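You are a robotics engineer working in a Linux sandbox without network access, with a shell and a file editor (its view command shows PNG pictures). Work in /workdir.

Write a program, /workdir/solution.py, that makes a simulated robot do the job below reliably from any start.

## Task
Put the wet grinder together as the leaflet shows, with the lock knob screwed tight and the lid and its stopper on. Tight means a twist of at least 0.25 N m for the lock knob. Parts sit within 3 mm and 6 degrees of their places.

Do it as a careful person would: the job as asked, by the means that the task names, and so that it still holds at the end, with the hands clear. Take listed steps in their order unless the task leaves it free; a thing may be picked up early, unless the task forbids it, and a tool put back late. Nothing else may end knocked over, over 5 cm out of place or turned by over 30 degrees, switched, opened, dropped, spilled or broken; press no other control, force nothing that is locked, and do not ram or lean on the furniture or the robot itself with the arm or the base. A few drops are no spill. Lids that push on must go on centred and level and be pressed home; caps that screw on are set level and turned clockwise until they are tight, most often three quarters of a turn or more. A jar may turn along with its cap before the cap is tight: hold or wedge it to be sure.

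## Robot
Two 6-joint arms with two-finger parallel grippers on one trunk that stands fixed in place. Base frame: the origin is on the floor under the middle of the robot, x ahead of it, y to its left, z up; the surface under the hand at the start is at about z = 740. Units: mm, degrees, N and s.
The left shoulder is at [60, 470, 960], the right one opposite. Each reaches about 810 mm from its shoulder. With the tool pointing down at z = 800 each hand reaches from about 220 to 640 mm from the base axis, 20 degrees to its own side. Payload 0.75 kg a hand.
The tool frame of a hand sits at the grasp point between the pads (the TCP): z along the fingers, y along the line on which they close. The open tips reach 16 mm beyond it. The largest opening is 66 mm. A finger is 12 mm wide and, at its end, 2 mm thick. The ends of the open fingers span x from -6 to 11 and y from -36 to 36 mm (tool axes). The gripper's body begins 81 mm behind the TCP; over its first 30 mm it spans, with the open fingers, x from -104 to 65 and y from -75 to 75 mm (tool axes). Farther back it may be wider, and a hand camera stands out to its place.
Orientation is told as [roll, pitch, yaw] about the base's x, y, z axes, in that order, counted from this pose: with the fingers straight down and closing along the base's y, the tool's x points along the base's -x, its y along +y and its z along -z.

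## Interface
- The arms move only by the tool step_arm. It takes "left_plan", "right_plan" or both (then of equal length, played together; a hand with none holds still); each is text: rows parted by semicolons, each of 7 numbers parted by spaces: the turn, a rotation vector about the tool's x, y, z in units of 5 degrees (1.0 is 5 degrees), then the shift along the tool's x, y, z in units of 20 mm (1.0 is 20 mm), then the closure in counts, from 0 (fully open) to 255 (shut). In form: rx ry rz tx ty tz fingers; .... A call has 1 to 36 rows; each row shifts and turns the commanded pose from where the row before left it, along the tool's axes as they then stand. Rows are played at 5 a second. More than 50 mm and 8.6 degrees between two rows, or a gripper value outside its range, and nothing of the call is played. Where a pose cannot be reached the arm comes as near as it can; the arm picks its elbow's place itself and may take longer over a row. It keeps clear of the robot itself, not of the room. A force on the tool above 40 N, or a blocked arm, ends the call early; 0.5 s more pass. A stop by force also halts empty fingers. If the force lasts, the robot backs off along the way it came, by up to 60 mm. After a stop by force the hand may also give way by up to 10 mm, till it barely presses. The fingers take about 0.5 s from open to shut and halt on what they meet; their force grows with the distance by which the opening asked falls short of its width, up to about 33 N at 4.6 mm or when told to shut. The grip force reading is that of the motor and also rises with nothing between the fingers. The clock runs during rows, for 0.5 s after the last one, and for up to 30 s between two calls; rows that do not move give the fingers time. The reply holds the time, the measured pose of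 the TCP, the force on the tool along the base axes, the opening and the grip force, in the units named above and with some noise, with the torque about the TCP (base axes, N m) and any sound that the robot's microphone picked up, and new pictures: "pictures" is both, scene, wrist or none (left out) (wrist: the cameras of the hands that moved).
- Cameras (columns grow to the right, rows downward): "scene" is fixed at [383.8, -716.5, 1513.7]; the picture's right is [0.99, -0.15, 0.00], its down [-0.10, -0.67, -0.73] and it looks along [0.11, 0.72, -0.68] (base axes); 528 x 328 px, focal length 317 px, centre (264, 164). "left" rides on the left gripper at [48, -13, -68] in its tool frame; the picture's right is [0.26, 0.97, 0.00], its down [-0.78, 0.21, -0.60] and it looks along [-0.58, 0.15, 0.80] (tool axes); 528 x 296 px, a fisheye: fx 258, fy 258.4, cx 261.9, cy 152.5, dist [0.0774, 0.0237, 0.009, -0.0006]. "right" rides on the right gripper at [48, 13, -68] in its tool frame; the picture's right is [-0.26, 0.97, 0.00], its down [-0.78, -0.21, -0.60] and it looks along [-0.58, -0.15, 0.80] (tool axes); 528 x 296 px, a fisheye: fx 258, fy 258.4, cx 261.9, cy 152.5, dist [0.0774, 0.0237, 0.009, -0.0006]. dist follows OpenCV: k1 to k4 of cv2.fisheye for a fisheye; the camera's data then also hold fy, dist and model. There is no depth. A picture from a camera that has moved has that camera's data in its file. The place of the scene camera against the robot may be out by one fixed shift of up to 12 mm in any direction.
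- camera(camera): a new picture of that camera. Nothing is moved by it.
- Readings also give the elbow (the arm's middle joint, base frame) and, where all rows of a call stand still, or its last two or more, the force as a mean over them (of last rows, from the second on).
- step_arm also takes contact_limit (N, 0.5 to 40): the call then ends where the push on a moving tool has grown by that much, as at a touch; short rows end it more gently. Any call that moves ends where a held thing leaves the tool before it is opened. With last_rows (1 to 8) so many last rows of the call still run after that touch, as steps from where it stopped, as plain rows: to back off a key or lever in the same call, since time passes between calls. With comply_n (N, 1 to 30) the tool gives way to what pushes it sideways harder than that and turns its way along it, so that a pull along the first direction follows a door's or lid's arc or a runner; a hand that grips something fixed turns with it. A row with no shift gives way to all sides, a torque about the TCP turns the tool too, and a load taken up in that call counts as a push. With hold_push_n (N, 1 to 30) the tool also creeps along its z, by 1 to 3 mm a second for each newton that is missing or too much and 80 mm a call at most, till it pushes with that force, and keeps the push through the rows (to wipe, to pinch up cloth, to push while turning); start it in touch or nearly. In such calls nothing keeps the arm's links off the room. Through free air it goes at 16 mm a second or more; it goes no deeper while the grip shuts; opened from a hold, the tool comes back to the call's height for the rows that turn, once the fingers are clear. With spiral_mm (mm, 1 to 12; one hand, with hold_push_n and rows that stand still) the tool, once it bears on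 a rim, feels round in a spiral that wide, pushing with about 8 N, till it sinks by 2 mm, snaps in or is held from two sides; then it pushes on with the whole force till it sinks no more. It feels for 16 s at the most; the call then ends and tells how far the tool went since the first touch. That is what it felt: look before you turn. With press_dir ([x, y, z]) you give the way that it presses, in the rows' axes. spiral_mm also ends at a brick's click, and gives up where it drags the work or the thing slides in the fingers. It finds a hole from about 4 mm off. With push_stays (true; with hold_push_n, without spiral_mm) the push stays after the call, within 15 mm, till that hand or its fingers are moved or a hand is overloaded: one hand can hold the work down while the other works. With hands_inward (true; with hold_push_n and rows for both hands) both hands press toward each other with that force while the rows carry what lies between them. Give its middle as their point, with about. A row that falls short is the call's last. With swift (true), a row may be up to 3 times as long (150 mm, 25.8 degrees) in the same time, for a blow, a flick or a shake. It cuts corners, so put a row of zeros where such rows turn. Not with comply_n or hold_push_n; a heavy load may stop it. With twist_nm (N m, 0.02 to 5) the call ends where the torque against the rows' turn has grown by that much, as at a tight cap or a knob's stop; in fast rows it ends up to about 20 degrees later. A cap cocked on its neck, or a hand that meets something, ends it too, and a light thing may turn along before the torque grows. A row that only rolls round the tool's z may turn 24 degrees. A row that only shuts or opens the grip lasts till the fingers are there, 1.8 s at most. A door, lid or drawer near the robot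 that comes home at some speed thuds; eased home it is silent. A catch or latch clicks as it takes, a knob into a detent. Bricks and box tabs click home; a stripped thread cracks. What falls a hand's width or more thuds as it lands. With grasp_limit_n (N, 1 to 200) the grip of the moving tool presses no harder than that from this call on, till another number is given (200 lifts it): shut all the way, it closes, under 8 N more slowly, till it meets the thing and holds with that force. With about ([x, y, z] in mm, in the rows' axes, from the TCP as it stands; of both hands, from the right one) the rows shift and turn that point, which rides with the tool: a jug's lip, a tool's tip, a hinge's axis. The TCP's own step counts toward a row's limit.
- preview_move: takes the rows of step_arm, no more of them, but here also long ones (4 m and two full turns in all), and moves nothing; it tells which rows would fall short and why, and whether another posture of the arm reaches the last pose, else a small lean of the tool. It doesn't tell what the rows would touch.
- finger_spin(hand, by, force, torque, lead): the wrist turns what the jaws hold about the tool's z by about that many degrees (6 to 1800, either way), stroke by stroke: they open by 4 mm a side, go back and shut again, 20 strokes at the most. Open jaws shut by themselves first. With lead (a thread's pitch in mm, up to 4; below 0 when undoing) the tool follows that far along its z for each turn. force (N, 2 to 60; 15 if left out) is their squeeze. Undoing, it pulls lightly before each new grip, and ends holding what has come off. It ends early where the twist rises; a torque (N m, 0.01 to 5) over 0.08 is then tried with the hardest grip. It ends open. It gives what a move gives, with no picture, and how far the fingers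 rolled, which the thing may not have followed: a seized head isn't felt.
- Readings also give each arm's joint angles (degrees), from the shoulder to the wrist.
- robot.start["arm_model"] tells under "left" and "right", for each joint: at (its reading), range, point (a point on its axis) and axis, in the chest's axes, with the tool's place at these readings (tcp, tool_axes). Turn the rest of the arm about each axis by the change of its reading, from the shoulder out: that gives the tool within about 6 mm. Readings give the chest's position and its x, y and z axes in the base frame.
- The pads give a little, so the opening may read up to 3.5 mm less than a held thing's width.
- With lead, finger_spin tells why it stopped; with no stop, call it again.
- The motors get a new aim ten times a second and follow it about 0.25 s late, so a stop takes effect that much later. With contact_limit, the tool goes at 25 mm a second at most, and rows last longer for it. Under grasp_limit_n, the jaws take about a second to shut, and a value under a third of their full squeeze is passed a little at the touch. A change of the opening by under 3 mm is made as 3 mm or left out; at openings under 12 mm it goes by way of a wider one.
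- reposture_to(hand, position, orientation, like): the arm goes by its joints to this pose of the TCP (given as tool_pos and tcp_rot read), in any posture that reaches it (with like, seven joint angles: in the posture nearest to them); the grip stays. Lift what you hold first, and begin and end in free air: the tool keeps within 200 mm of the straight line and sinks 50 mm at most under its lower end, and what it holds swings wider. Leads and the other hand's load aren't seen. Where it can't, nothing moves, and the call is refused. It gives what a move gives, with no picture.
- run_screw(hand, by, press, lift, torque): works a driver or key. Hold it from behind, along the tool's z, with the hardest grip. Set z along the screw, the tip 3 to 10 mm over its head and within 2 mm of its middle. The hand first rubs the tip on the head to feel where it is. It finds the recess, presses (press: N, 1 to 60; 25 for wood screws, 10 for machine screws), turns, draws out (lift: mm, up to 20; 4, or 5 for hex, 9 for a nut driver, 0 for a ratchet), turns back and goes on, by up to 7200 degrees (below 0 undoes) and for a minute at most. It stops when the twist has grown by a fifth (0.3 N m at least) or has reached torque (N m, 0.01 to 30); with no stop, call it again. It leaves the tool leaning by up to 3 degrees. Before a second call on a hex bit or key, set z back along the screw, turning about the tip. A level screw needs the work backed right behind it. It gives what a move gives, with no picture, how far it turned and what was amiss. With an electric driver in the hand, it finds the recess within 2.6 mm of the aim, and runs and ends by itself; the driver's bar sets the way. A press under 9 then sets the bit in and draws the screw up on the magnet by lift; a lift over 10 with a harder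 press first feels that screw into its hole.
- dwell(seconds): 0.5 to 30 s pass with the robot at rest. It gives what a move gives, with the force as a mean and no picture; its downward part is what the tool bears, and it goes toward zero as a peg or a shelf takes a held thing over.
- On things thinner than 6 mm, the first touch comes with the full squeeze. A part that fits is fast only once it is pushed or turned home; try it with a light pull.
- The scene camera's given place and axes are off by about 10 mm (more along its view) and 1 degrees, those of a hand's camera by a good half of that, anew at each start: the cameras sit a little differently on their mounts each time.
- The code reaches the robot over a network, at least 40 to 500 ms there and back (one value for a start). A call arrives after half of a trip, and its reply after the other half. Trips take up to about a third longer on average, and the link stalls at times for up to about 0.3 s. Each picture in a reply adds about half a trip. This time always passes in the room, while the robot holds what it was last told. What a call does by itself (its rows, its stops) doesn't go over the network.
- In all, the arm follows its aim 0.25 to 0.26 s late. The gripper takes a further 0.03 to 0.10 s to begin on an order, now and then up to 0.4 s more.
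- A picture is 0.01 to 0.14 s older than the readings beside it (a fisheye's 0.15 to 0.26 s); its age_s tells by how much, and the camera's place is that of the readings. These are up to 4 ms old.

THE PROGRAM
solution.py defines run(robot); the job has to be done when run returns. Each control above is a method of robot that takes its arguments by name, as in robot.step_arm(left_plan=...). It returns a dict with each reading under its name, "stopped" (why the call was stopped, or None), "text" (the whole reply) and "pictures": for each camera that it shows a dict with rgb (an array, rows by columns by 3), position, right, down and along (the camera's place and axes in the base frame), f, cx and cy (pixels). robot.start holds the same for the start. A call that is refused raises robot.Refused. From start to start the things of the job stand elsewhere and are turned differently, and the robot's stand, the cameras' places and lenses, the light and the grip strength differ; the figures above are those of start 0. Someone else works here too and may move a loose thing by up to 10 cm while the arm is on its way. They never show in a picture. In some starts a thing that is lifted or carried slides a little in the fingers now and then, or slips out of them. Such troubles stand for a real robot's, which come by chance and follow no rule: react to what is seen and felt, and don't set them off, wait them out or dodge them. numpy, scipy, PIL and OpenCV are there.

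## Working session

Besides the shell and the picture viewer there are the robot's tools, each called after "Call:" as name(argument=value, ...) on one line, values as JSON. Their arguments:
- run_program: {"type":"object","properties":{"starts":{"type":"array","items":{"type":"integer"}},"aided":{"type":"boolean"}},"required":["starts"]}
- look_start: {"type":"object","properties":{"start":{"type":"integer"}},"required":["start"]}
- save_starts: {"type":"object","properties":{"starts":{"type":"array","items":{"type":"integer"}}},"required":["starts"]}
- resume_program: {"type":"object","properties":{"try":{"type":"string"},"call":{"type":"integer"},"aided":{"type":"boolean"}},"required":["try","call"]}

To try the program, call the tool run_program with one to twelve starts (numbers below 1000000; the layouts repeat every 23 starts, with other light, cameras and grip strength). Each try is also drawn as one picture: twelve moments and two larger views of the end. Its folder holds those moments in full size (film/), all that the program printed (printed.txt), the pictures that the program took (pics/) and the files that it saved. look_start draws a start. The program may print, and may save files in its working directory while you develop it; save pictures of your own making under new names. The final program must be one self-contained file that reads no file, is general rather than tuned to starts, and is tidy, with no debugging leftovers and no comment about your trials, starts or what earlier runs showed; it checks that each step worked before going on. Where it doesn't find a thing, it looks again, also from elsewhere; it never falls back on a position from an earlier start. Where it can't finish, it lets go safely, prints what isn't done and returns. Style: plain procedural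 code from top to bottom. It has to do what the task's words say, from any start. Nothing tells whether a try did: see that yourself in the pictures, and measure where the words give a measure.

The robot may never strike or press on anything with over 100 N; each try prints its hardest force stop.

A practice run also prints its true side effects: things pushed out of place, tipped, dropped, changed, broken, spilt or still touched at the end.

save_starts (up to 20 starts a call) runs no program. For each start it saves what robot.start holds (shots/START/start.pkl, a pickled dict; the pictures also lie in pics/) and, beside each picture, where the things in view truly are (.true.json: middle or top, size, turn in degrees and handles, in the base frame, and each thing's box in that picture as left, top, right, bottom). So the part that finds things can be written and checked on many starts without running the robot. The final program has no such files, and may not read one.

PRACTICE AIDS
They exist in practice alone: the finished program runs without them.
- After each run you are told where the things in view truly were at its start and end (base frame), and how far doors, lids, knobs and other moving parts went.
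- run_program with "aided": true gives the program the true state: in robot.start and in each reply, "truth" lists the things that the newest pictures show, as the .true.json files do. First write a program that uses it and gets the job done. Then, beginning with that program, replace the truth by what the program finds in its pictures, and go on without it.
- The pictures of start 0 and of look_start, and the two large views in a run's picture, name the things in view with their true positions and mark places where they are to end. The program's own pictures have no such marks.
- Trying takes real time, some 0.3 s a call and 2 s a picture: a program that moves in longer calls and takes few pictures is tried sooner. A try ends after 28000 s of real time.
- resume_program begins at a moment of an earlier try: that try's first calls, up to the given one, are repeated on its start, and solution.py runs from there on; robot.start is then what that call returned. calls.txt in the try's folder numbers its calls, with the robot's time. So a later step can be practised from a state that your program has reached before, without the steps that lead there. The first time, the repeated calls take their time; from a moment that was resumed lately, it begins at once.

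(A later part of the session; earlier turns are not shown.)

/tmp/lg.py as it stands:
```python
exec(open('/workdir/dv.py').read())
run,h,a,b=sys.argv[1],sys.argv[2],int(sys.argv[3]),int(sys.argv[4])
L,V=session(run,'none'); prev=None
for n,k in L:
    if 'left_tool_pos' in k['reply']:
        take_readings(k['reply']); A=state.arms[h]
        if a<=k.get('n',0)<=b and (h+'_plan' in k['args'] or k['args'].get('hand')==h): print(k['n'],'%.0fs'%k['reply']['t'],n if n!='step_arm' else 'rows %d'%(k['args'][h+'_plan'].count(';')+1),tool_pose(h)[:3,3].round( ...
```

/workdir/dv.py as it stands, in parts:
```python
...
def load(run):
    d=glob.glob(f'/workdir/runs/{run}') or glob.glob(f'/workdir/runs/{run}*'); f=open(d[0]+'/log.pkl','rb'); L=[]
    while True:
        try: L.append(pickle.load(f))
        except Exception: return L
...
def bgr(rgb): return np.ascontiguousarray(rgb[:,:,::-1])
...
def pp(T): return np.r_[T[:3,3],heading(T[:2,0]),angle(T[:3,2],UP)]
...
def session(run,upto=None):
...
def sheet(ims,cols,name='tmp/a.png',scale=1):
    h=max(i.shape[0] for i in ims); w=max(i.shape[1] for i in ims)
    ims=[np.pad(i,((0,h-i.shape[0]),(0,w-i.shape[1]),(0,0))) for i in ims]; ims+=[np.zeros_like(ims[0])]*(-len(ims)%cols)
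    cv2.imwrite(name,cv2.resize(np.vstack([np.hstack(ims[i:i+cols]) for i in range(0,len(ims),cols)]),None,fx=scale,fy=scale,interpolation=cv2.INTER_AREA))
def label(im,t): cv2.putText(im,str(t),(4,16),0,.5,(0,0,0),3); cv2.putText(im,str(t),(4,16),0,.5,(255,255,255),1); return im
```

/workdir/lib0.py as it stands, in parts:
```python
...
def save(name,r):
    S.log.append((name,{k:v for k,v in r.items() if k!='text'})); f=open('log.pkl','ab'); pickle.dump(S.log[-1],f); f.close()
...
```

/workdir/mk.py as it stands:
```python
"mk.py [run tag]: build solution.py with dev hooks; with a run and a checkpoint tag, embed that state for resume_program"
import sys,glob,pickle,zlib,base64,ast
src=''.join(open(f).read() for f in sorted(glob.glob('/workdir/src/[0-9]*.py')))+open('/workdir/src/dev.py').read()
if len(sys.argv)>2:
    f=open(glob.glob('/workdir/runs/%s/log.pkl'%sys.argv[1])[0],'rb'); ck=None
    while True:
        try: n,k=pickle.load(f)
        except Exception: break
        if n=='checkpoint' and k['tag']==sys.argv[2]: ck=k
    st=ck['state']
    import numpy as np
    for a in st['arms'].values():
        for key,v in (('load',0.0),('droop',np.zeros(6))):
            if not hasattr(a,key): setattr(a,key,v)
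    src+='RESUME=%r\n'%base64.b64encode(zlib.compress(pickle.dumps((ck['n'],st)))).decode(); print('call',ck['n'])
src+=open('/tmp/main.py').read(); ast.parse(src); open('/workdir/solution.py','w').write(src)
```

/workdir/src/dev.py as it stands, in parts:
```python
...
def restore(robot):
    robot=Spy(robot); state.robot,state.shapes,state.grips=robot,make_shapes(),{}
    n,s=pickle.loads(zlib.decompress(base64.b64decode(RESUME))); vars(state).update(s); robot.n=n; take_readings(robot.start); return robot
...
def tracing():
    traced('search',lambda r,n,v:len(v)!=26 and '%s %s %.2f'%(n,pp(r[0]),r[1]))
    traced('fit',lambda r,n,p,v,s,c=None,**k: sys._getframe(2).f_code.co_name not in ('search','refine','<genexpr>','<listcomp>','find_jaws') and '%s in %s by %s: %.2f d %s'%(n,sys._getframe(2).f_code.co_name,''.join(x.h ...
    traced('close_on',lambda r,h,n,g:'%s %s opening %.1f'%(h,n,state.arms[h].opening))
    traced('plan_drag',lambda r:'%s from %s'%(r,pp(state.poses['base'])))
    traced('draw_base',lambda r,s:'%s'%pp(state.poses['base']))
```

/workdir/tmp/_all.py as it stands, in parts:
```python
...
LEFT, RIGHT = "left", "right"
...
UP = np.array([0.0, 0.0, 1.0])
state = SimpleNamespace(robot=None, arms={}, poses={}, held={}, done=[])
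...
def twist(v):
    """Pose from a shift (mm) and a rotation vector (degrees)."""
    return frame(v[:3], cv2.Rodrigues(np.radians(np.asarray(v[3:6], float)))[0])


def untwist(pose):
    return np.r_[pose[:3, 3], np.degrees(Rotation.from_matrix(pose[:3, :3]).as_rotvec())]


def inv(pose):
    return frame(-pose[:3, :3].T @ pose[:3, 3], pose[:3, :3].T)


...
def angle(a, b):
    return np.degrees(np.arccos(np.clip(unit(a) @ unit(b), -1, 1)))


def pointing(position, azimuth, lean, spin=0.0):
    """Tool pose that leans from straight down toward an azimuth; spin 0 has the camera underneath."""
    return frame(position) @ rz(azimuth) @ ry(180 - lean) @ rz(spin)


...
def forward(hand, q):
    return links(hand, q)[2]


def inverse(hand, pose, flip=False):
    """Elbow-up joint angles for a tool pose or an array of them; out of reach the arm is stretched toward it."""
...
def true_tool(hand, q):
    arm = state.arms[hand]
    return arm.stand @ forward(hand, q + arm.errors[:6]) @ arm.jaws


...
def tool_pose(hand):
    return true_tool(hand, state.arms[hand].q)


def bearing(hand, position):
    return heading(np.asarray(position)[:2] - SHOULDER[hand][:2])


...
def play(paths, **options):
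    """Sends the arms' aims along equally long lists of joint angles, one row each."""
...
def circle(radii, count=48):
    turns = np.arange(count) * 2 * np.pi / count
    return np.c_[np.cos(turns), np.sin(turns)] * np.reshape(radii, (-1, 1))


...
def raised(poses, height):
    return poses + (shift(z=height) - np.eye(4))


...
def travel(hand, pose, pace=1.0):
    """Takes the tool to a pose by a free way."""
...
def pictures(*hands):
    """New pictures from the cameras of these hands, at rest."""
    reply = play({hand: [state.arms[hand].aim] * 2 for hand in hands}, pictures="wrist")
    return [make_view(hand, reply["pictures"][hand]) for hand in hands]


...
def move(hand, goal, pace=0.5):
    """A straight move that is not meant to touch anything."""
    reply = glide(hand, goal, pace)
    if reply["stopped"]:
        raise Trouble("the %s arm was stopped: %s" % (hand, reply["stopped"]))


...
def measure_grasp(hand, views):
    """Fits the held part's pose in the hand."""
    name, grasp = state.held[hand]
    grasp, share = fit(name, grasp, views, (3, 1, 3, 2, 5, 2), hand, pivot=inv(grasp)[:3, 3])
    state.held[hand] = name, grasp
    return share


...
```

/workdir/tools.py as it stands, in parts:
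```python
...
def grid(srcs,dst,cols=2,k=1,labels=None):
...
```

```bash
cd /workdir && cat src/45_finding.py; ls runs; ls start0/pics
```

```text
# ---------------------------------------------------------------- finding things

STEP = 4.0
GRID = np.stack(np.meshgrid(np.arange(120, 900, STEP), np.arange(-620, 760, STEP), indexing="ij"), -1)
SIGNS = {  # colour, height at which it is sought, turns to try, how far off a guess may be, share of a clear find
    "board": ("mat", 6, range(-30, 31, 5), 6, 0.1), "mat": ("mat", 6, range(-15, 16, 3), 8, 0.1),
    "leaflet": ("cream", 12, range(-20, 21, 4), 12, 0.35), "base": ("red", 126, range(0, 90, 15), 10, 0.37),
    "drum": ("stone", 23, [0], 10, 0.45), "lid": ("red", 87, [0], 5, 0.33),
    "roller": ("stone", 40, range(0, 360, 30), 6, 0.37), "wiper": ("teal", 55, range(0, 360, 10), 6, 0.42),
    "holder": ("cream", 45, range(0, 90, 22), 6, 0.37), "plate": ("cream", 10, [0], 4, 0.48),
    "stopper": ("red", 19, [0], 4, 0.45), "knob": ("black", 19, range(0, 60, 20), 4, 0.45),
    "ring": ("orange", 11, [0], 4, 0.45),
}
LYING = {"knob": [ry(44) @ rz(30)]}


def support(points):
    """Height of the table or of the mat under each point."""
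    height = np.full(len(points), TABLE)
    for name in ("board", "mat"):
        if name in state.poses:
            local = apply(inv(state.poses[name]), points)[:, :2]
            height[(np.abs(local) < shape_of(name).points[:, :2].max(0)).all(1)] = MAT
    return height


def set_down(name, pose):
    """The pose shifted up or down till the part rests on the table or a mat."""
    skin = apply(pose, shape_of(name).skin)
    return shift(z=(support(skin) - skin[:, 2]).max()) @ pose


def votes(colour, height, views):
    """For each spot of the grid at this height: the share of the pictures that show the colour rather than the table."""
    points = np.dstack([GRID, np.full(GRID.shape[:2], TABLE + height)]).astype(np.float32)
    yes, seen = np.zeros(GRID.shape[:2], np.float32), np.zeros(GRID.shape[:2], np.float32)
    for view in views:
        smooth, pixels = cv2.GaussianBlur(view.rgb, (0, 0), 0.8), project(view, points)
        suits = likeness(colour, view.hand, smooth)
        if colour == "stone":
            grain = np.abs(np.log((view.rgb[..., 1] + 20.0) / (cv2.GaussianBlur(view.rgb[..., 1], (0, 0), 2) + 20.0)))
            suits = suits * between(cv2.medianBlur(grain.astype(np.float32), 5), 0.035, 9, 0.03)
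        against = sum(likeness(other, view.hand, smooth) for other in ("wood", "mat") if other != colour)
        weight = sample(view.clear, pixels) * np.minimum(1, 300 / norm(points - view.pose[:3, 3])) ** 2
        yes += weight * sample((suits - 0.5 * against).astype(np.float32), pixels)
        seen += weight
    return yes / (seen + 0.3)


def guesses(name, views, lying, count):
    """Likely poses: where the colour's votes match the part's cross-section."""
    colour, height, turns = SIGNS[kind_of(name)][:3]
    shape = shape_of(name)
    lying = shift(z=-apply(lying, shape.skin)[:, 2].min()) @ lying
    top = apply(lying, shape.skin)[:, 2].max()
    if angle(lying[:3, 2], UP) > 20:
        height, turns = 4 + top / 2, range(0, 360, 20)
    tally = votes(colour, height, views)
    others = standing((name, "board", "mat"))
    spots = np.c_[GRID.reshape(-1, 2), np.full(GRID.size // 2, TABLE + height)]
    tally[(distance(others, spots).reshape(tally.shape) < 2) & (tally > 0)] = 0
    tally[GRID[..., 0] < state.table_edge] = -0.3
    if colour == "mat":
        tally[(GRID[..., 1] > 100) != (name == "mat")] = -0.3
    elif "leaflet" in state.poses:
        tally[apply(inv(state.poses["leaflet"]), spots)[:, 0].reshape(tally.shape) > -10] *= 0.3
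    half = int((shape.radius + norm(shape.middle[:2]) + 20) / STEP)
    offsets = (np.stack(np.mgrid[-half:half + 1, -half:half + 1], -1) * STEP).reshape(-1, 2)
    scores = []
    for turn in turns:
        away = np.min([local_distance(shape, apply(inv(rz(turn) @ lying), np.c_[offsets, np.full(len(offsets), z)]))
                       for z in (height - 8, height - 4, height)], 0).reshape(2 * half + 1, -1)
        platter = (norm(offsets).reshape(away.shape) < 78) & (name == "base")
        inside, halo = (away < 2) & ~platter, (away > 8) & (away < 20) | platter
        scores.append(cv2.filter2D(tally, -1, inside / inside.sum() - 0.8 * halo / halo.sum(), borderType=cv2.BORDER_REPLICATE))
    scores, places = np.array(scores), []
    while len(places) < count and scores.max() > 0.08:
        gap = norm(GRID - GRID.reshape(-1, 2)[scores.max(0).argmax()])
        nearby = np.where(gap < 1.6 * norm(shape.middle[:2]) + 12, scores, -1)
        places.append([])
        while len(places[-1]) < 4 and nearby.max() > 0.5 * scores.max():
            k, i, j = np.unravel_index(nearby.argmax(), nearby.shape)
            places[-1].append(shift(*GRID[i, j], TABLE) @ rz(turns[k]) @ lying)
            nearby[np.abs(wrap(np.array(turns) - turns[k])) < 18] = -1
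        scores[:, gap < 0.8 * shape.radius] = 0
    return places


def best_views(name, pose, views, count):
    """The nearest pictures that show a good part of a thing."""
    points = apply(pose, shape_of(name).skin[::9])
    worth = [sample(view.clear, project(view, points)).mean() / (norm(points - view.pose[:3, 3]).mean() + 50) for view in views]
    return [views[k] for k in np.argsort(worth)[::-1][:count] if worth[k] > 0]


def restings(name, pose):
    """The ways a part may rest at a place: level, or leaning on a mat's edge."""
    if name in ("board", "mat", "leaflet", "base"):
        return [pose]
    skin = apply(pose, shape_of(name).skin)
    raised = support(skin) > TABLE
    if raised.all() or not raised.any() or kind_of(name) in ("drum", "lid", "wiper"):
        return [set_down(name, pose)]
    uphill = rz(heading(skin[raised].mean(0) - skin[~raised].mean(0)))
    steepest = min(45, 1000 / shape_of(name).radius)
    return [set_down(name, nudge(pose, skin.mean(0), np.r_[0, 0, 0, -tilt * uphill[:3, 1]])) for tilt in np.linspace(0, steepest, 4)]


def looseness(name, pose, reach):
    """How far a fit may go from a guess at a resting part."""
    edge = np.ptp(support(apply(pose, shape_of(name).skin))) > 0 and name not in ("board", "mat", "base")
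    edge = edge or angle(pose[:3, 2], UP) > 5
    tilt = min(1.5 * reach, 300 / shape_of(name).radius) if edge else 0.4
    spin = 0 if len(SIGNS[kind_of(name)][2]) == 1 else min(2 * reach, 500 / shape_of(name).radius)
    return reach, reach, 2 if edge else 0.7, tilt, tilt, spin


def search(name, views):
    """The pose of a thing on the table that suits the pictures best, with the share of its edges found."""
    reach, clear = SIGNS[kind_of(name)][3:]
    places = [place for lying in [np.eye(4)] + LYING.get(kind_of(name), []) for place in guesses(name, views, lying, 3)]
    best = (np.eye(4), 0.0)
    for widening in (1, 2):
        for place in places:
            if best[1] < clear:
                near = best_views(name, place[0], views, 5)
                results = [fit(name, pose, near, looseness(name, pose, widening * reach), rounds=2)
                           for guess in place for pose in restings(name, guess)]
                pose, share = max(results, key=lambda result: result[1])
                if share > 0.6 * best[1]:
                    best = max(best, refine(name, pose, best_views(name, pose, views, 9), reach / 2), key=lambda result: result[1])
    return best


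def refine(name, pose, views, reach):
    """Fits a resting part again, also turned in the ways that look nearly the same."""
    pose, share = fit(name, pose, views, looseness(name, pose, reach))
    if name == "holder" and share < SIGNS[name][4]:
        pose = max((fit(name, pose @ rz(turn), views[:5], looseness(name, pose, 5)) for turn in (0, 22, 45, 68)), key=lambda result: result[1])[0]
    twin = {"holder": rz(90), "roller": rz(180), "wiper": shift(78) @ rz(180)}.get(kind_of(name))
    if twin is None:
        return pose, share
    return max((fit(name, pose @ turn, views, looseness(name, pose, 1.5), rounds=2) for turn in (np.eye(4), twin)), key=lambda result: result[1])


def table_edge(views):
    """How far ahead the table begins: where the wood's share rises most."""
    wood = np.mean(votes("wood", 0, views)[:50] > 0.2, 1)
    return GRID[np.argmax(wood[4:] - wood[:-4]) + 2, 0, 0]


002_start1
004_start0
005_start0
006_start0
007_start0
007_start23
008_start0
009_start0
009_start1
010_start0
010_start1
010_start14
010_start15
010_start2
010_start21
010_start23
010_start3
010_start4
010_start5
010_start6
010_start8
011_start0
012_start10
012_start11
012_start12
012_start13
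012_start16
012_start17
012_start18
012_start19
012_start20
012_start6
012_start7
012_start9
013_start0
013_start16
013_start18
014_start0
000_left.json
000_left.png
000_right.json
000_right.png
000_scene.json
000_scene.png
```

View /workdir/start0/pics/000_scene.png

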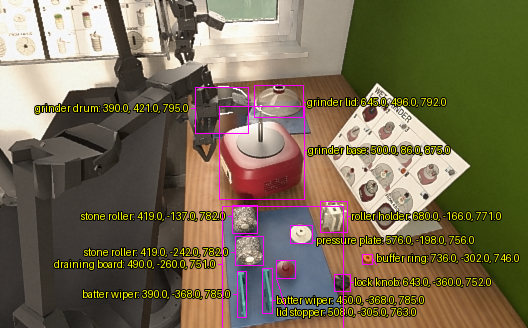

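```bash
cd /workdir && ls runs/014_start0 runs/014_start0/* | head -60; cat runs/014_start0/printed.txt | head -60; python3 /tmp/lg.py 014_start0 left 76 130
```

```text
runs/014_start0/calls.txt
runs/014_start0/film.png
runs/014_start0/log.pkl
runs/014_start0/printed.txt
runs/014_start0/solution.py

runs/014_start0:
calls.txt
film
film.png
log.pkl
pics
printed.txt
solution.py

runs/014_start0/film:
00_0s.png
01_11s.png
02_30s.png
03_42s.png
04_55s.png
05_93s.png
06_114s.png
07_128s.png
08_147s.png
09_169s.png
10_201s.png
11_220s.png

runs/014_start0/pics:
086_right.json
086_right.png
089_left.json
089_left.png
091_left.json
091_left.png
094_right.json
094_right.png
096_right.json
096_right.png
101_left.json
101_left.png
103_left.json
103_left.png
112_left.json
112_left.png
117_left.json
117_left.png
117_right.json
117_right.png
   [75] fit base in locate_base by llrr: 0.63 d [ -0.3   0.2  -0.1  -0.    0.  -10.2]
   [75] fit base in locate_base by llrr: 0.64 d [-0. -0. -0. -0.  0.  0.]
   [75] fit post in locate_base by llrr: 0.59 d [ 0.3 -0.4  0.1 -0.  -0.   0. ]
== base: call 75 t 176 cpu 1
   [79] fit drum in confirm by l: 0.60 d [ 0.   0.1 -0.   0.1  0.2 -0. ]
   [81] fit drum in confirm by l: 0.51 d [ 0.1  0.2  0.  -0.1 -0.   0. ]
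   [87] close_on left drum opening 25.1
   [89] fit drum in measure_grasp by l: 0.45 d [ 0.7  0.5  4.2  0.8  3.4 -0.2]
== drum held: call 89 t 197 cpu 2
   [93] fit drum in measure_grasp by lr: 0.40 d [ 2.5 -0.2 -0.1 -0.3  7.5  0.5]
   [93] fit drum in misplacement by l: 0.50 d [-0.6  0.2  0.   0.   0.  -0. ]
   [93] fit post in misplacement by l: 0.00 d [0. 0. 0. 0. 0. 0.]
   [93] fit drum in misplacement by r: 0.37 d [ 0.2 -0.9 -0.1  0.   0.  -0. ]
   [93] fit post in misplacement by r: 0.75 d [-0.1 -0.1 -0.2  0.   0.   0. ]
   [94] stopped: stopped in row 1 (left hand): the force on the tool passed its limit at 40 N (the readings are from after the stop); the commanded pose is now the measured one
   [95] stopped: stopped in row 2 (left hand): the force on the tool passed its limit at 40 N (the readings are from after the stop); the commanded pose is now the measured one
   [96] stopped: stopped in row 3 (left hand): the force on the tool passed its limit at 40 N (the readings are from after the stop); the commanded pose is now the measured one
   [97] stopped: stopped in row 3 (left hand): the force on the tool passed its limit at 40 N (the readings are from after the stop); the commanded pose is now the measured one
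   [98] stopped: stopped in row 3 (left hand): the force on the tool passed its limit at 40 N (the readings are from after the stop); the commanded pose is now the measured one
   [99] stopped: stopped in row 4 (left hand): the force on the tool passed its limit at 40 N (the readings are from after the stop); the commanded pose is now the measured one
   [100] stopped: stopped in row 3 (left hand): the force on the tool passed its limit at 40 N (the readings are from after the stop); the commanded pose is now the measured one
   [101] stopped: stopped in row 3 (left hand): the force on the tool passed its limit at 40 N (the readings are from after the stop); the commanded pose is now the measured one
   [102] stopped: stopped in row 6 (left hand): the force on the tool passed its limit at 40 N (the readings are from after the stop); the commanded pose is now the measured one
   stage 143 error [ 0.53 -0.11 -0.14] miss [  9.47  -7.2  126.56  -9.18 -11.88   0.09] short -98.5 off [  4.41  -4.17 -98.54] [  0.7   0.5 -11. ]
   [103] stopped: stopped in row 5 (left hand): the force on the tool passed its limit at 40 N (the readings are from after the stop); the commanded pose is now the measured one
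Traceback (most recent call last):
  File "solution.py", line 1781, in run
    mount(name)
    ~~~~~^^^^^^
  File "solution.py", line 1731, in mount
    lower_into_place(name, goal)
    ~~~~~~~~~~~~~~~~^^^^^^^^^^^^
  File "solution.py", line 1691, in lower_into_place
    move(LEFT, tool_at(above + 2), 0.3)
    ~~~~^^^^^^^^^^^^^^^^^^^^^^^^^^^^^^^
  File "solution.py", line 1508, in move
    raise Trouble("the %s arm was stopped: %s" % (hand, reply["stopped"]))
<run_path>.Trouble: the left arm was stopped: stopped in row 5 (left hand): the force on the tool passed its limit at 40 N (the readings are from after the stop); the commanded pose is now the measured one
77 182s rows 3 [ 301.2  159.3 1039.2] lag [ 0.1 -0.2 -0.8 -0.2 -0.3 -0. ] F [-1.6  3.7 -1.1] op 65.7 
78 184s rows 10 [388.9 425.1 862.4] lag [-0.1  0.1 -0.5 -0.4 -0.   0.6] F [ 0.2 -0.2  2.6] op 65.7 
79 185s rows 2 [388.2 425.7 861.4] lag [-0.1 -0.  -0.5 -0.2 -0.2  0.3] F [-0.7 -0.4  2.2] op 65.7 
80 186s rows 3 [389.5 425.2 833.6] lag [ 0.4  0.2 -0.3 -0.1 -0.2  0.5] F [1.  1.  3.8] op 49.9 
81 188s rows 2 [389.4 425.2 833.3] lag [ 0.3  0.2 -0.4  0.  -0.1  0.4] F [1.5 0.9 3.3] op 49.9 
82 188s rows 1 [386.  424.6 830.7] lag [ 0.  -0.1 -0.4  0.4 -0.1 -0.6] F [-0.9  1.5  3.3] op 49.9 
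83 189s rows 1 [387.2 423.6 831.1] lag [-0.4 -1.3 -0.5 -0.1 -0.1  0. ] F [ 6.1 -1.7 -3. ] op 49.9 
84 190s rows 1 [388.6 424.6 832.1] lag [-0.5 -1.3 -0.4  0.2  0.1 -0.3] F [ 4.5 -2.8 -3.7] op 49.9 
85 191s rows 3 [388.4 424.7 812.1] lag [-0.3 -0.  -0.5 -0.1  0.3  0.3] F [ 1.6 -1.3  3.4] op 49.9 
86 193s rows 3 [387.9 424.8 811.9] lag [-0.3 -0.1 -0.5 -0.3  0.1  0.4] F [-0.5 -0.5  4.5] op 25.1 
87 194s rows 4 [387.9 424.9 811.9] lag [-0.3 -0.1 -0.5 -0.3  0.1  0.5] F [ 0.2 -1.1  4.1] op 25.1 
88 196s rows 6 [391.7 425.9 865.3] lag [-0.4 -2.6 -2.1  0.1 -0.2 -0.5] F [  1.5  -1.  -22. ] op 24.5 
89 197s rows 2 [391.9 425.9 865.7] lag [-0.3 -2.6 -2.1  0.1 -0.3 -0.5] F [  1.2  -0.6 -22.5] op 24.5 
90 201s rows 18 [ 433.2  137.6 1103.5] lag [-0.4 -1.4 -2.9  0.1 -0.1 -0.5] F [-12.1  12.4 -23.4] op 24.5 
92 206s rows 3 [ 441.3  140.6 1081.1] lag [-0.5 -4.6 -1.6 -0.  -0.3 -0. ] F [ 20.8 -19.6  -6. ] op 24.5 
93 207s rows 2 [ 441.3  140.6 1080.9] lag [-0.5 -4.6 -1.7 -0.  -0.3 -0.1] F [ 20.9 -18.9  -5.8] op 24.5 
94 208s rows 1 [ 441.2  140.7 1045. ] lag [ -0.4 -12.3   4.3  -0.2  -7.8   0.9] F [-10.6   9.2 -19. ] op 24.5 STOP
95 210s rows 2 [ 442.3  139.5 1022.3] lag [  0.  -13.2   1.3  -0.1  -5.    0.6] F [ -5.6   5.7 -15.2] op 24.5 STOP
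96 211s rows 3 [ 443.6  138.5 1009.7] lag [  0.  -14.3   0.9  -0.   -3.6  -0.1] F [  0.1   0.6 -11.3] op 24.8 STOP
97 212s rows 3 [442.4 139.3 996.1] lag [ -0.  -15.4   0.3  -0.   -2.9   0.3] F [ -0.4  -0.1 -11.5] op 24.5 STOP
98 213s rows 3 [440.7 140.1 983. ] lag [  0.  -16.3  -0.3  -0.1  -1.9  -0.2] F [ -1.4   1.4 -13. ] op 24.8 STOP
99 214s rows 4 [440.2 140.5 973.6] lag [ -0.  -16.9  -0.4  -0.8  -0.6   0.5] F [  2.6  -2.7 -10.2] op 24.5 STOP
100 216s rows 4 [440.  140.2 966.5] lag [ -0.1 -18.6   0.3  -0.8  -1.4   0.5] F [  3.4  -1.9 -10.4] op 24.5 STOP
101 217s rows 4 [440.4 140.2 960.8] lag [  0.  -18.9   0.   -0.9   0.5   0.4] F [ 4.4 -2.5 -8.7] op 24.5 STOP
102 218s rows 18 [440.1 139.8 953.4] lag [  0.6 -17.5   2.4  -2.5  -7.3   1.5] F [  0.7   0.5 -11. ] op 24.8 STOP
103 220s rows 11 [442.  139.5 951.6] lag [  0.5 -17.4   3.   -2.1  -7.4   0.9] F [ 1.7 -1.  -4.5] op 24.8 STOP
```

View /workdir/runs/014_start0/film.png

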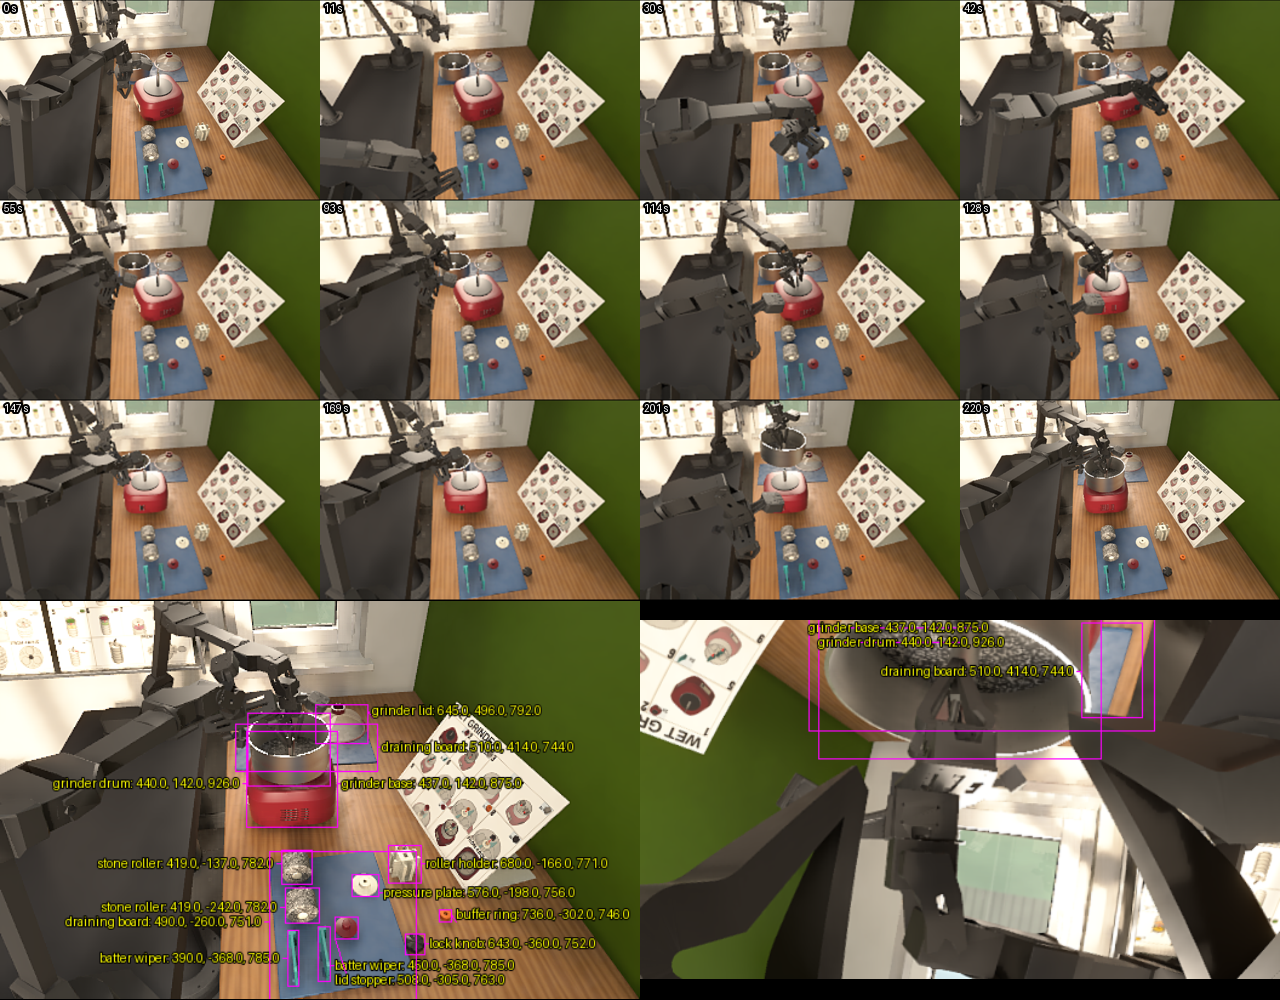

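```bash
cd /workdir && cat > /tmp/v1.py <<'E'
exec(open('/workdir/dv.py').read())
L,V=session('014_start0','none')
ims=[label(cv2.resize(bgr(v.rgb),None,fx=1.5,fy=1.5,interpolation=cv2.INTER_CUBIC),'%d %s'%(v.n,v.hand)) for v in V[-4:]]
sheet(ims,2)
E
OMP_NUM_THREADS=1 python3 /tmp/v1.py
```

```text
(no output)
```

View /workdir/tmp/a.png

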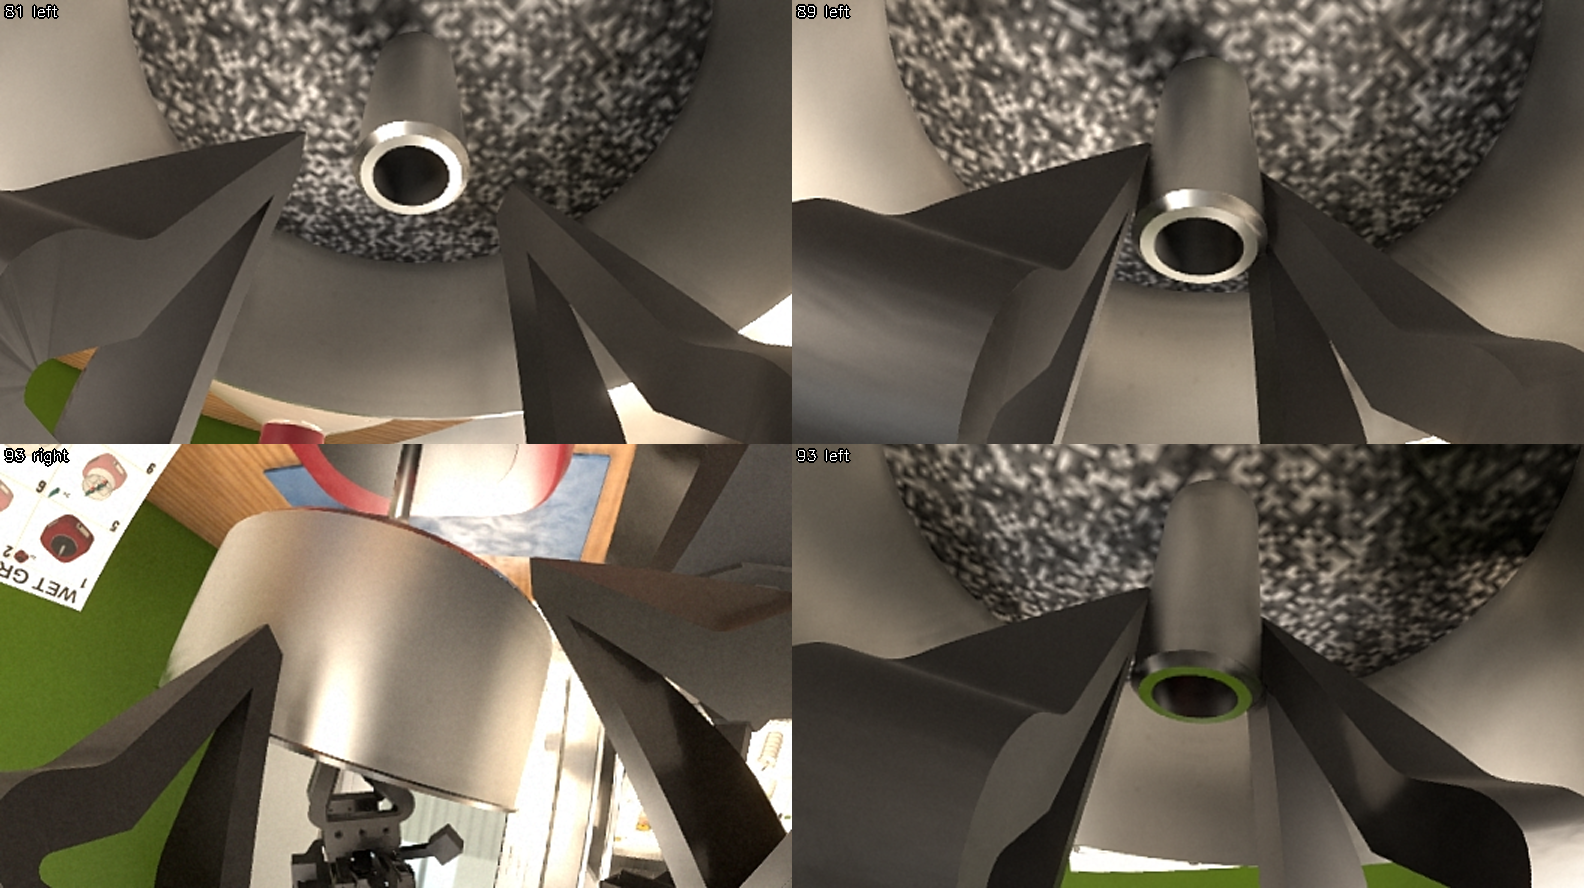

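```bash
cd /workdir && cat > /tmp/main.py <<'E'
def steps(hand,tag,size,ns):
    arm=state.arms[hand]; out=[]
    for sg,n in ns:
        for k in range(n):
            r=play({hand:[arm.aim+sg*size]})
            out.append(np.r_[arm.aim,arm.q,arm.force])
            if r['stopped']: break
    np.save(tag+'.npy',np.array(out))
def run(robot):
    restore(robot); tracing()
    size=np.array([0.06,0.15,0.1,0.06,0.06,0.1])
    move(LEFT,raised(tool_pose(LEFT),110),0.3)
    measure_grasp(LEFT,pictures(LEFT))
    steps(LEFT,'loaded',size,((1,25),(-1,30),(1,28)))
    measure_grasp(LEFT,pictures(LEFT))
    travel(RIGHT,pointing((430,-130,1040),bearing(RIGHT,(430,-130)),20))
    steps(RIGHT,'free',size,((1,22),(-1,26),(1,24)))
E
python3 mk.py 014_start0 'drum held'
cat > /tmp/t2.py <<'E'
exec(open('/workdir/dv.py').read())
L,V=session('014_start0','drum held')
for n,k in L:
    if n=='checkpoint' and k['tag']=='drum held': st=k['state']
g=st['held']['left'][1]; print('grasp',untwist(g), 'lean', angle(inv(g)[:3,2],-UP))
for n,k in L:
    if k.get('n') in (88,90,92) and n=='step_arm':
        rows=np.array([r.split() for r in k['args']['left_plan'].split(';')],float)
        P=forward('left',k['aims']['left']); Ps=[P]
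        for r in rows[::-1]:
            P=P@inv(twist(np.r_[r[3:6]*20,r[:3]*5])); Ps.append(P)
        for P in Ps[::-1]:
            q=inverse('left',P); T=true_tool('left',q)@g; print(k['n'],q.round(1),pp(T).round(1))
E
OMP_NUM_THREADS=1 python3 /tmp/t2.py
```

```text
call 89
grasp [  16.72   -0.17   66.35   28.81 -164.41   -4.5 ] lean 13.386133504887503
88 [ 10.5  10.3 130.7  -9.5  28.3  40.7] [387.9 424.6 745.8   0.6   2.9]
88 [ 10.5   6.7 128.5  -9.5  29.4  39.5] [414.1 420.8 776.   -0.5   3.4]
88 [ 10.5   5.2 128.   -9.   31.3  38.9] [413.8 421.  785.9  -0.5   3.4]
88 [ 10.5   3.6 127.4  -8.5  33.4  38.3] [413.4 421.3 797.   -0.5   3.5]
88 [ 10.5   2.  126.8  -8.1  35.5  37.7] [412.9 421.5 808.   -0.5   3.5]
88 [ 10.5   0.7 126.2  -7.8  37.5  37.3] [412.5 421.8 817.8  -0.5   3.5]
88 [ 10.5  -0.  125.8  -7.7  38.5  37.1] [412.2 421.9 823.3  -0.5   3.5]
90 [ 10.5  -0.  125.8  -7.7  38.5  37.1] [412.2 421.9 823.3  -0.5   3.5]
90 [ 11.5   2.1 122.3  -9.7  39.9  35.8] [428.  420.2 827.5  -3.9   2.9]
90 [ 12.1   2.7 116.6 -10.8  42.   33.4] [458.  415.8 852.6  -7.    5.9]
90 [ 12.7   3.4 110.3 -12.1  44.4  30.8] [489.  411.2 883.  -10.5   9.4]
90 [ 13.3   4.1 103.9 -13.3  46.8  28.1] [517.4 406.8 915.8 -13.9  13. ]
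90 [ 13.9   4.9  97.5 -14.7  49.3  25.3] [542.9 402.7 950.8 -17.3  16.7]
90 [ 14.6   5.6  90.9 -16.   51.8  22.5] [565.2 399.1 987.8 -20.7  20.5]
90 [ 15.2   6.4  84.2 -17.3  54.3  19.7] [ 584.2  396.  1026.6  -24.    24.3]
90 [ 15.9   7.2  77.5 -18.7  56.9  16.8] [ 599.4  393.4 1066.6  -27.3   28.1]
90 [ 16.6   8.1  70.6 -20.   59.6  13.8] [ 610.8  391.6 1107.7  -30.5   32. ]
90 [ 17.3   8.9  63.5 -21.3  62.3  10.8] [ 618.1  390.4 1149.4  -33.6   35.8]
90 [ 20.3  10.4  60.8 -17.4  66.   10.1] [ 606.2  348.8 1140.6  -35.2   31.8]
90 [ 23.8  11.9  59.1 -15.   69.8  10. ] [ 589.3  310.5 1125.9  -37.1   27.5]
90 [ 27.3  13.4  57.4 -12.7  73.6   9.9] [ 568.7  273.5 1112.1  -39.4   23.2]
90 [ 30.8  15.   55.7 -10.4  77.4   9.7] [ 544.7  238.3 1099.4  -42.1   18.9]
90 [34.2 16.5 54.  -8.  81.3  9.6] [ 517.4  205.2 1087.7  -45.1   14.6]
90 [37.7 18.  52.3 -5.6 85.1  9.5] [ 487.   174.6 1077.3  -48.5   10.3]
90 [40.8 19.4 50.8 -3.4 88.6  9.4] [ 457.4  149.6 1068.9  -51.9    6.5]
90 [42.6 20.2 49.9 -2.2 90.5  9.3] [ 440.1  136.8 1064.7  -53.8    4.5]
92 [42.6 20.2 49.9 -2.2 90.5  9.3] [ 440.1  136.8 1064.7  -53.8    4.5]
92 [42.1 18.5 52.2 -2.3 88.6  9.5] [ 442.5  140.7 1068.1  -53.3    5.9]
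92 [41.7 17.4 54.2 -2.2 87.3  9.7] [ 443.   143.9 1067.   -52.8    6.3]
92 [41.5 17.1 55.3 -2.1 86.6  9.9] [ 443.8  145.3 1063.5  -52.5    6.2]
```

Call:
resume_program(try="014_start0", call=89)

```text
start 0: the program ran to its end; ended at 329 s after 159 calls; force stops 0; side effects: grinder drum is still touched; picture: runs/015_start0/film.png
truly, at the start (base frame, mm): grinder base middle [500.0, 86.0, 875.0], turned -76.0 degrees; grinder drum middle [390.0, 421.0, 795.0], turned 86.0 degrees; roller holder middle [680.0, -166.0, 771.0], turned 92.0 degrees; stone roller middle [419.0, -137.0, 782.0], turned -90.0 degrees; batter wiper middle [390.0, -368.0, 785.0], turned -90.0 degrees; stone roller middle [419.0, -242.0, 782.0], turned -90.0 degrees; batter wiper middle [450.0, -368.0, 785.0], turned -90.0 degrees; pressure plate middle [576.0, -198.0, 756.0], turned 180.0 degrees; buffer ring middle [736.0, -302.0, 746.0], turned -155.0 degrees; grinder lid middle [645.0, 496.0, 792.0], turned 73.0 degrees; lid stopper middle [508.0, -305.0, 763.0], turned 90.0 degrees; lock knob middle [643.0, -360.0, 752.0], turned 77.0 degrees; draining board middle [490.0, -260.0, 751.0], turned -90.0 degrees
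truly, at the end (base frame, mm): grinder base middle [437.0, 142.0, 875.0], turned -94.0 degrees; grinder drum middle [382.0, 417.0, 938.0], turned 92.0 degrees; roller holder middle [680.0, -166.0, 771.0], turned 92.0 degrees; stone roller middle [419.0, -137.0, 782.0], turned -90.0 degrees; batter wiper middle [390.0, -368.0, 785.0], turned -90.0 degrees; stone roller middle [419.0, -242.0, 782.0], turned -90.0 degrees; batter wiper middle [450.0, -368.0, 785.0], turned -90.0 degrees; pressure plate middle [576.0, -198.0, 756.0], turned 180.0 degrees; buffer ring middle [736.0, -302.0, 746.0], turned -155.0 degrees; grinder lid middle [645.0, 496.0, 792.0], turned 73.0 degrees; lid stopper middle [508.0, -305.0, 763.0], turned 90.0 degrees; lock knob middle [643.0, -360.0, 752.0], turned 77.0 degrees; draining board middle [510.0, 414.0, 744.0], turned -94.0 degrees; draining board middle [490.0, -260.0, 751.0], turned -90.0 degrees
   [91] fit drum in measure_grasp by l: 0.47 d [-0.1  0.   0.2  0.   0.1 -0. ]
   [175] fit drum in measure_grasp by l: 0.47 d [ 0.2  0.   0.1 -0.   0.1 -0.1]
```

```bash
cd /workdir && cat > /tmp/t3.py <<'E'
import numpy as np, matplotlib
matplotlib.use('Agg'); import matplotlib.pyplot as plt
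f,ax=plt.subplots(2,6,figsize=(18,7))
for r,t in enumerate(('loaded','free')):
    D=np.load('runs/015_start0/%s.npy'%t); print(t,D[0,6:12].round(1))
    for j in range(6):
        ax[r,j].plot(D[:,j]-D[0,6+j],D[:,6+j]-D[0,6+j],'.-'); ax[r,j].grid()
plt.tight_layout(); plt.savefig('tmp/a.png',dpi=80)
E
python3 /tmp/t3.py 2>&1 | tail -3
```

```text
  File "/tmp/t3.py", line 1, in <module>
    import numpy as np, matplotlib
ModuleNotFoundError: No module named 'matplotlib'
```

```bash
cd /workdir && cat > /tmp/plot.py <<'E'
import numpy as np, cv2
def plot(xy,w=300,h=300,title=''):
    im=np.full((h,w,3),255,np.uint8); A=np.concatenate([np.c_[x,y] for x,y in xy]); lo,hi=A.min(0),A.max(0); hi=np.maximum(hi,lo+1e-6)
    for k,(x,y) in enumerate(xy):
        P=((np.c_[x,y]-lo)/(hi-lo)*(w-50,-(h-50))+(40,h-25)).astype(np.int32); c=[(200,0,0),(0,0,220),(0,150,0),(150,0,150),(0,120,200),(90,90,90)][k%6]
        cv2.polylines(im,[P],False,c,1,cv2.LINE_AA)
        for p in P: cv2.circle(im,tuple(int(a) for a in p),2,c,-1)
    for t,p in (('%.2f'%lo[0],(35,h-8)),('%.2f'%hi[0],(w-45,h-8)),('%.2f'%lo[1],(0,h-25)),('%.2f'%hi[1],(0,28)),(title,(60,14))): cv2.putText(im,t,p,0,.4,(0,0,0),1,cv2.LINE_AA)
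    return im
E
cat > /tmp/t3.py <<'E'
exec(open('/tmp/plot.py').read()); rows=[]
for r,t in enumerate(('loaded','free')):
    D=np.load('runs/015_start0/%s.npy'%t); print(t,D[0,6:12].round(1))
    rows.append(np.hstack([plot([(D[:,j]-D[0,6+j],D[:,6+j]-D[0,6+j])],title='%s q%d'%(t,j)) for j in range(6)]))
cv2.imwrite('tmp/a.png',np.vstack(rows))
E
python3 /tmp/t3.py 2>&1 | tail -3
```

```text
loaded [ 10.6  -8.5 116.   -5.8  61.   33.7]
free [41.8 15.5 76.7  1.2 68.  -1.9]
```

View /workdir/tmp/a.png

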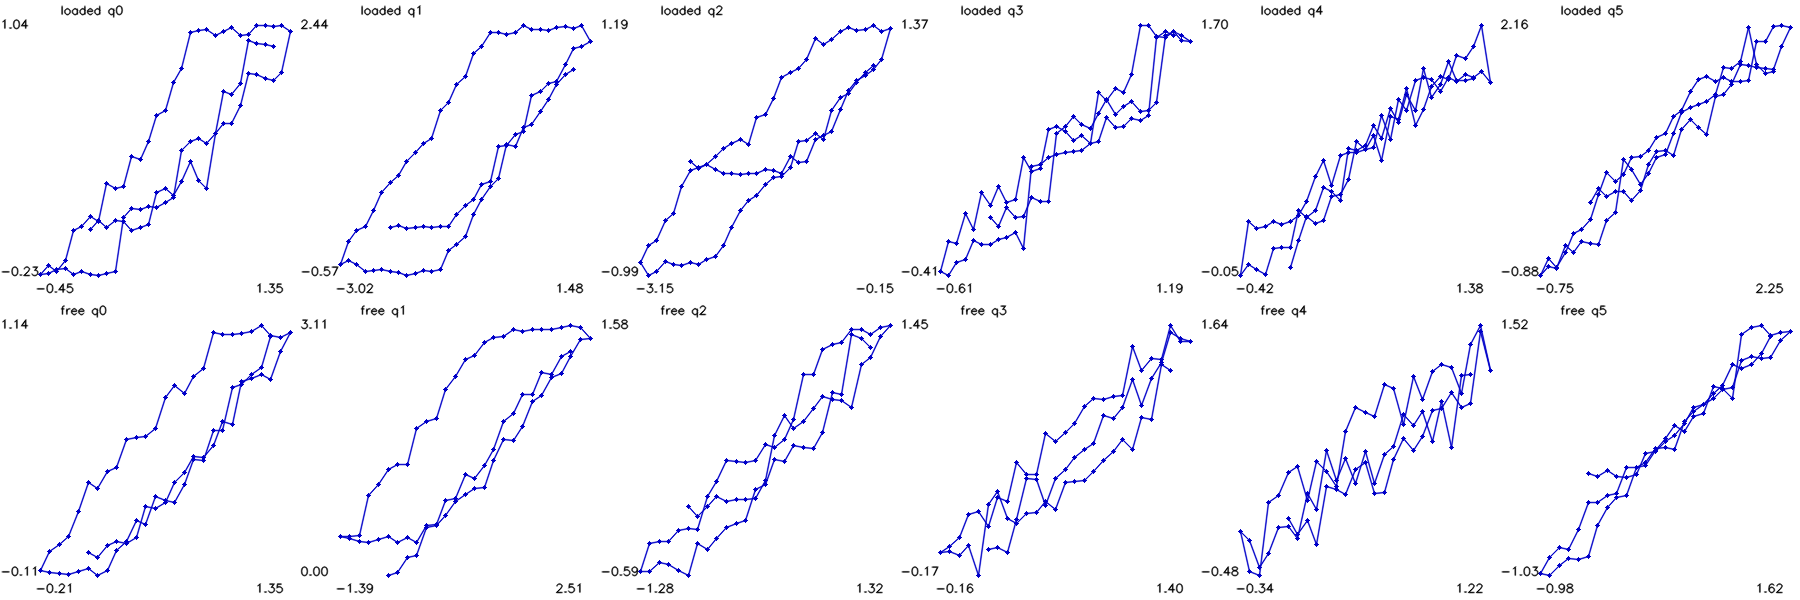

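```bash
cd /workdir && cat > /tmp/t3.py <<'E'
exec(open('/workdir/dv.py').read()); exec(open('/tmp/plot.py').read()); rows=[]
L=load('015_start0')
for h,(a,b) in (('left',(91,174)),('right',(177,250))):
    R=[k for n,k in L if a<=k.get('n',0)<=b and n=='step_arm']
    J=np.array([k['reply'][h+'_joint angles'] for k in R])[:,[0,1,3,4,5,6]]; A=np.array([k['aims'][h] for k in R])
    rows.append(np.hstack([plot([(A[:,j]-J[0,j],J[:,j]-J[0,j])],title='%s q%d'%(h,j)) for j in range(6)]))
    o='right' if h=='left' else 'left'
    print(o,'at rest: pos sd',np.std([k['reply'][o+'_tool_pos'] for k in R[5:]],0),'rot sd',np.std([k['reply'][o+'_tcp_rot'] for k in R[5:]],0),'J sd',np.std([k['reply'][o+'_joint angles'] for k in R[5:]],0))
    P=np.array([k['reply'][h+'_tool_pos'] for k in R]); Q=np.array([k['reply'][h+'_tcp_rot'] for k in R])
    rows.append(np.hstack([plot([(np.arange(len(P)),np.c_[P,Q][:,j])],title='%s pose%d'%(h,j)) for j in range(6)]))
print(R[3]['reply']['text'])
cv2.imwrite('tmp/a.png',np.vstack(rows))
E
OMP_NUM_THREADS=1 python3 /tmp/t3.py 2>&1 | tail -30
```

```text
right at rest: pos sd [0.16 0.19 0.17] rot sd [0.   0.05 0.07] J sd [0.04 0.05 0.   0.05 0.03 0.01 0.02]
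left at rest: pos sd [0.45 0.19 0.89] rot sd [0.1  0.14 0.  ] J sd [0.05 0.1  0.   0.08 0.   0.05 0.05]
t: 274.9
left_tool_pos: [387.3, 416.8, 961.7]
left_tcp_rot: [-0.6, -8.2, 21.9]
left_ft_force: [-0.8, 1.6, -10.8]
left_wrist_torque: [0.02, -0.1, -0.09]
left_opening: 24.5
left_grip_force: 31.6
left_joint angles: [11.6, -6.5, 0.0, 117.0, -4.5, 62.4, 35.3]
left_elbow: [85.0, 465.0, 1265.0]
right_tool_pos: [433.3, -129.0, 1031.3]
right_tcp_rot: [0.8, -19.7, 43.4]
right_ft_force: [1.0, 0.2, 1.3]
right_wrist_torque: [-0.13, 0.06, -0.03]
right_opening: 66.0
right_grip_force: 0.0
right_joint angles: [41.9, 15.8, 0.0, 76.7, 1.4, 67.9, -2.0]
right_elbow: [164.0, -376.9, 1232.0]
right joints allow a turn about the tool's z of: [170.0, -170.0]
chest position: [0.3, 0.3, 960.0]
chest axes: [[1.0, 0.0, -0.0002], [0.0, 1.0, -0.0002], [0.0002, 0.0002, 1.0]]
```

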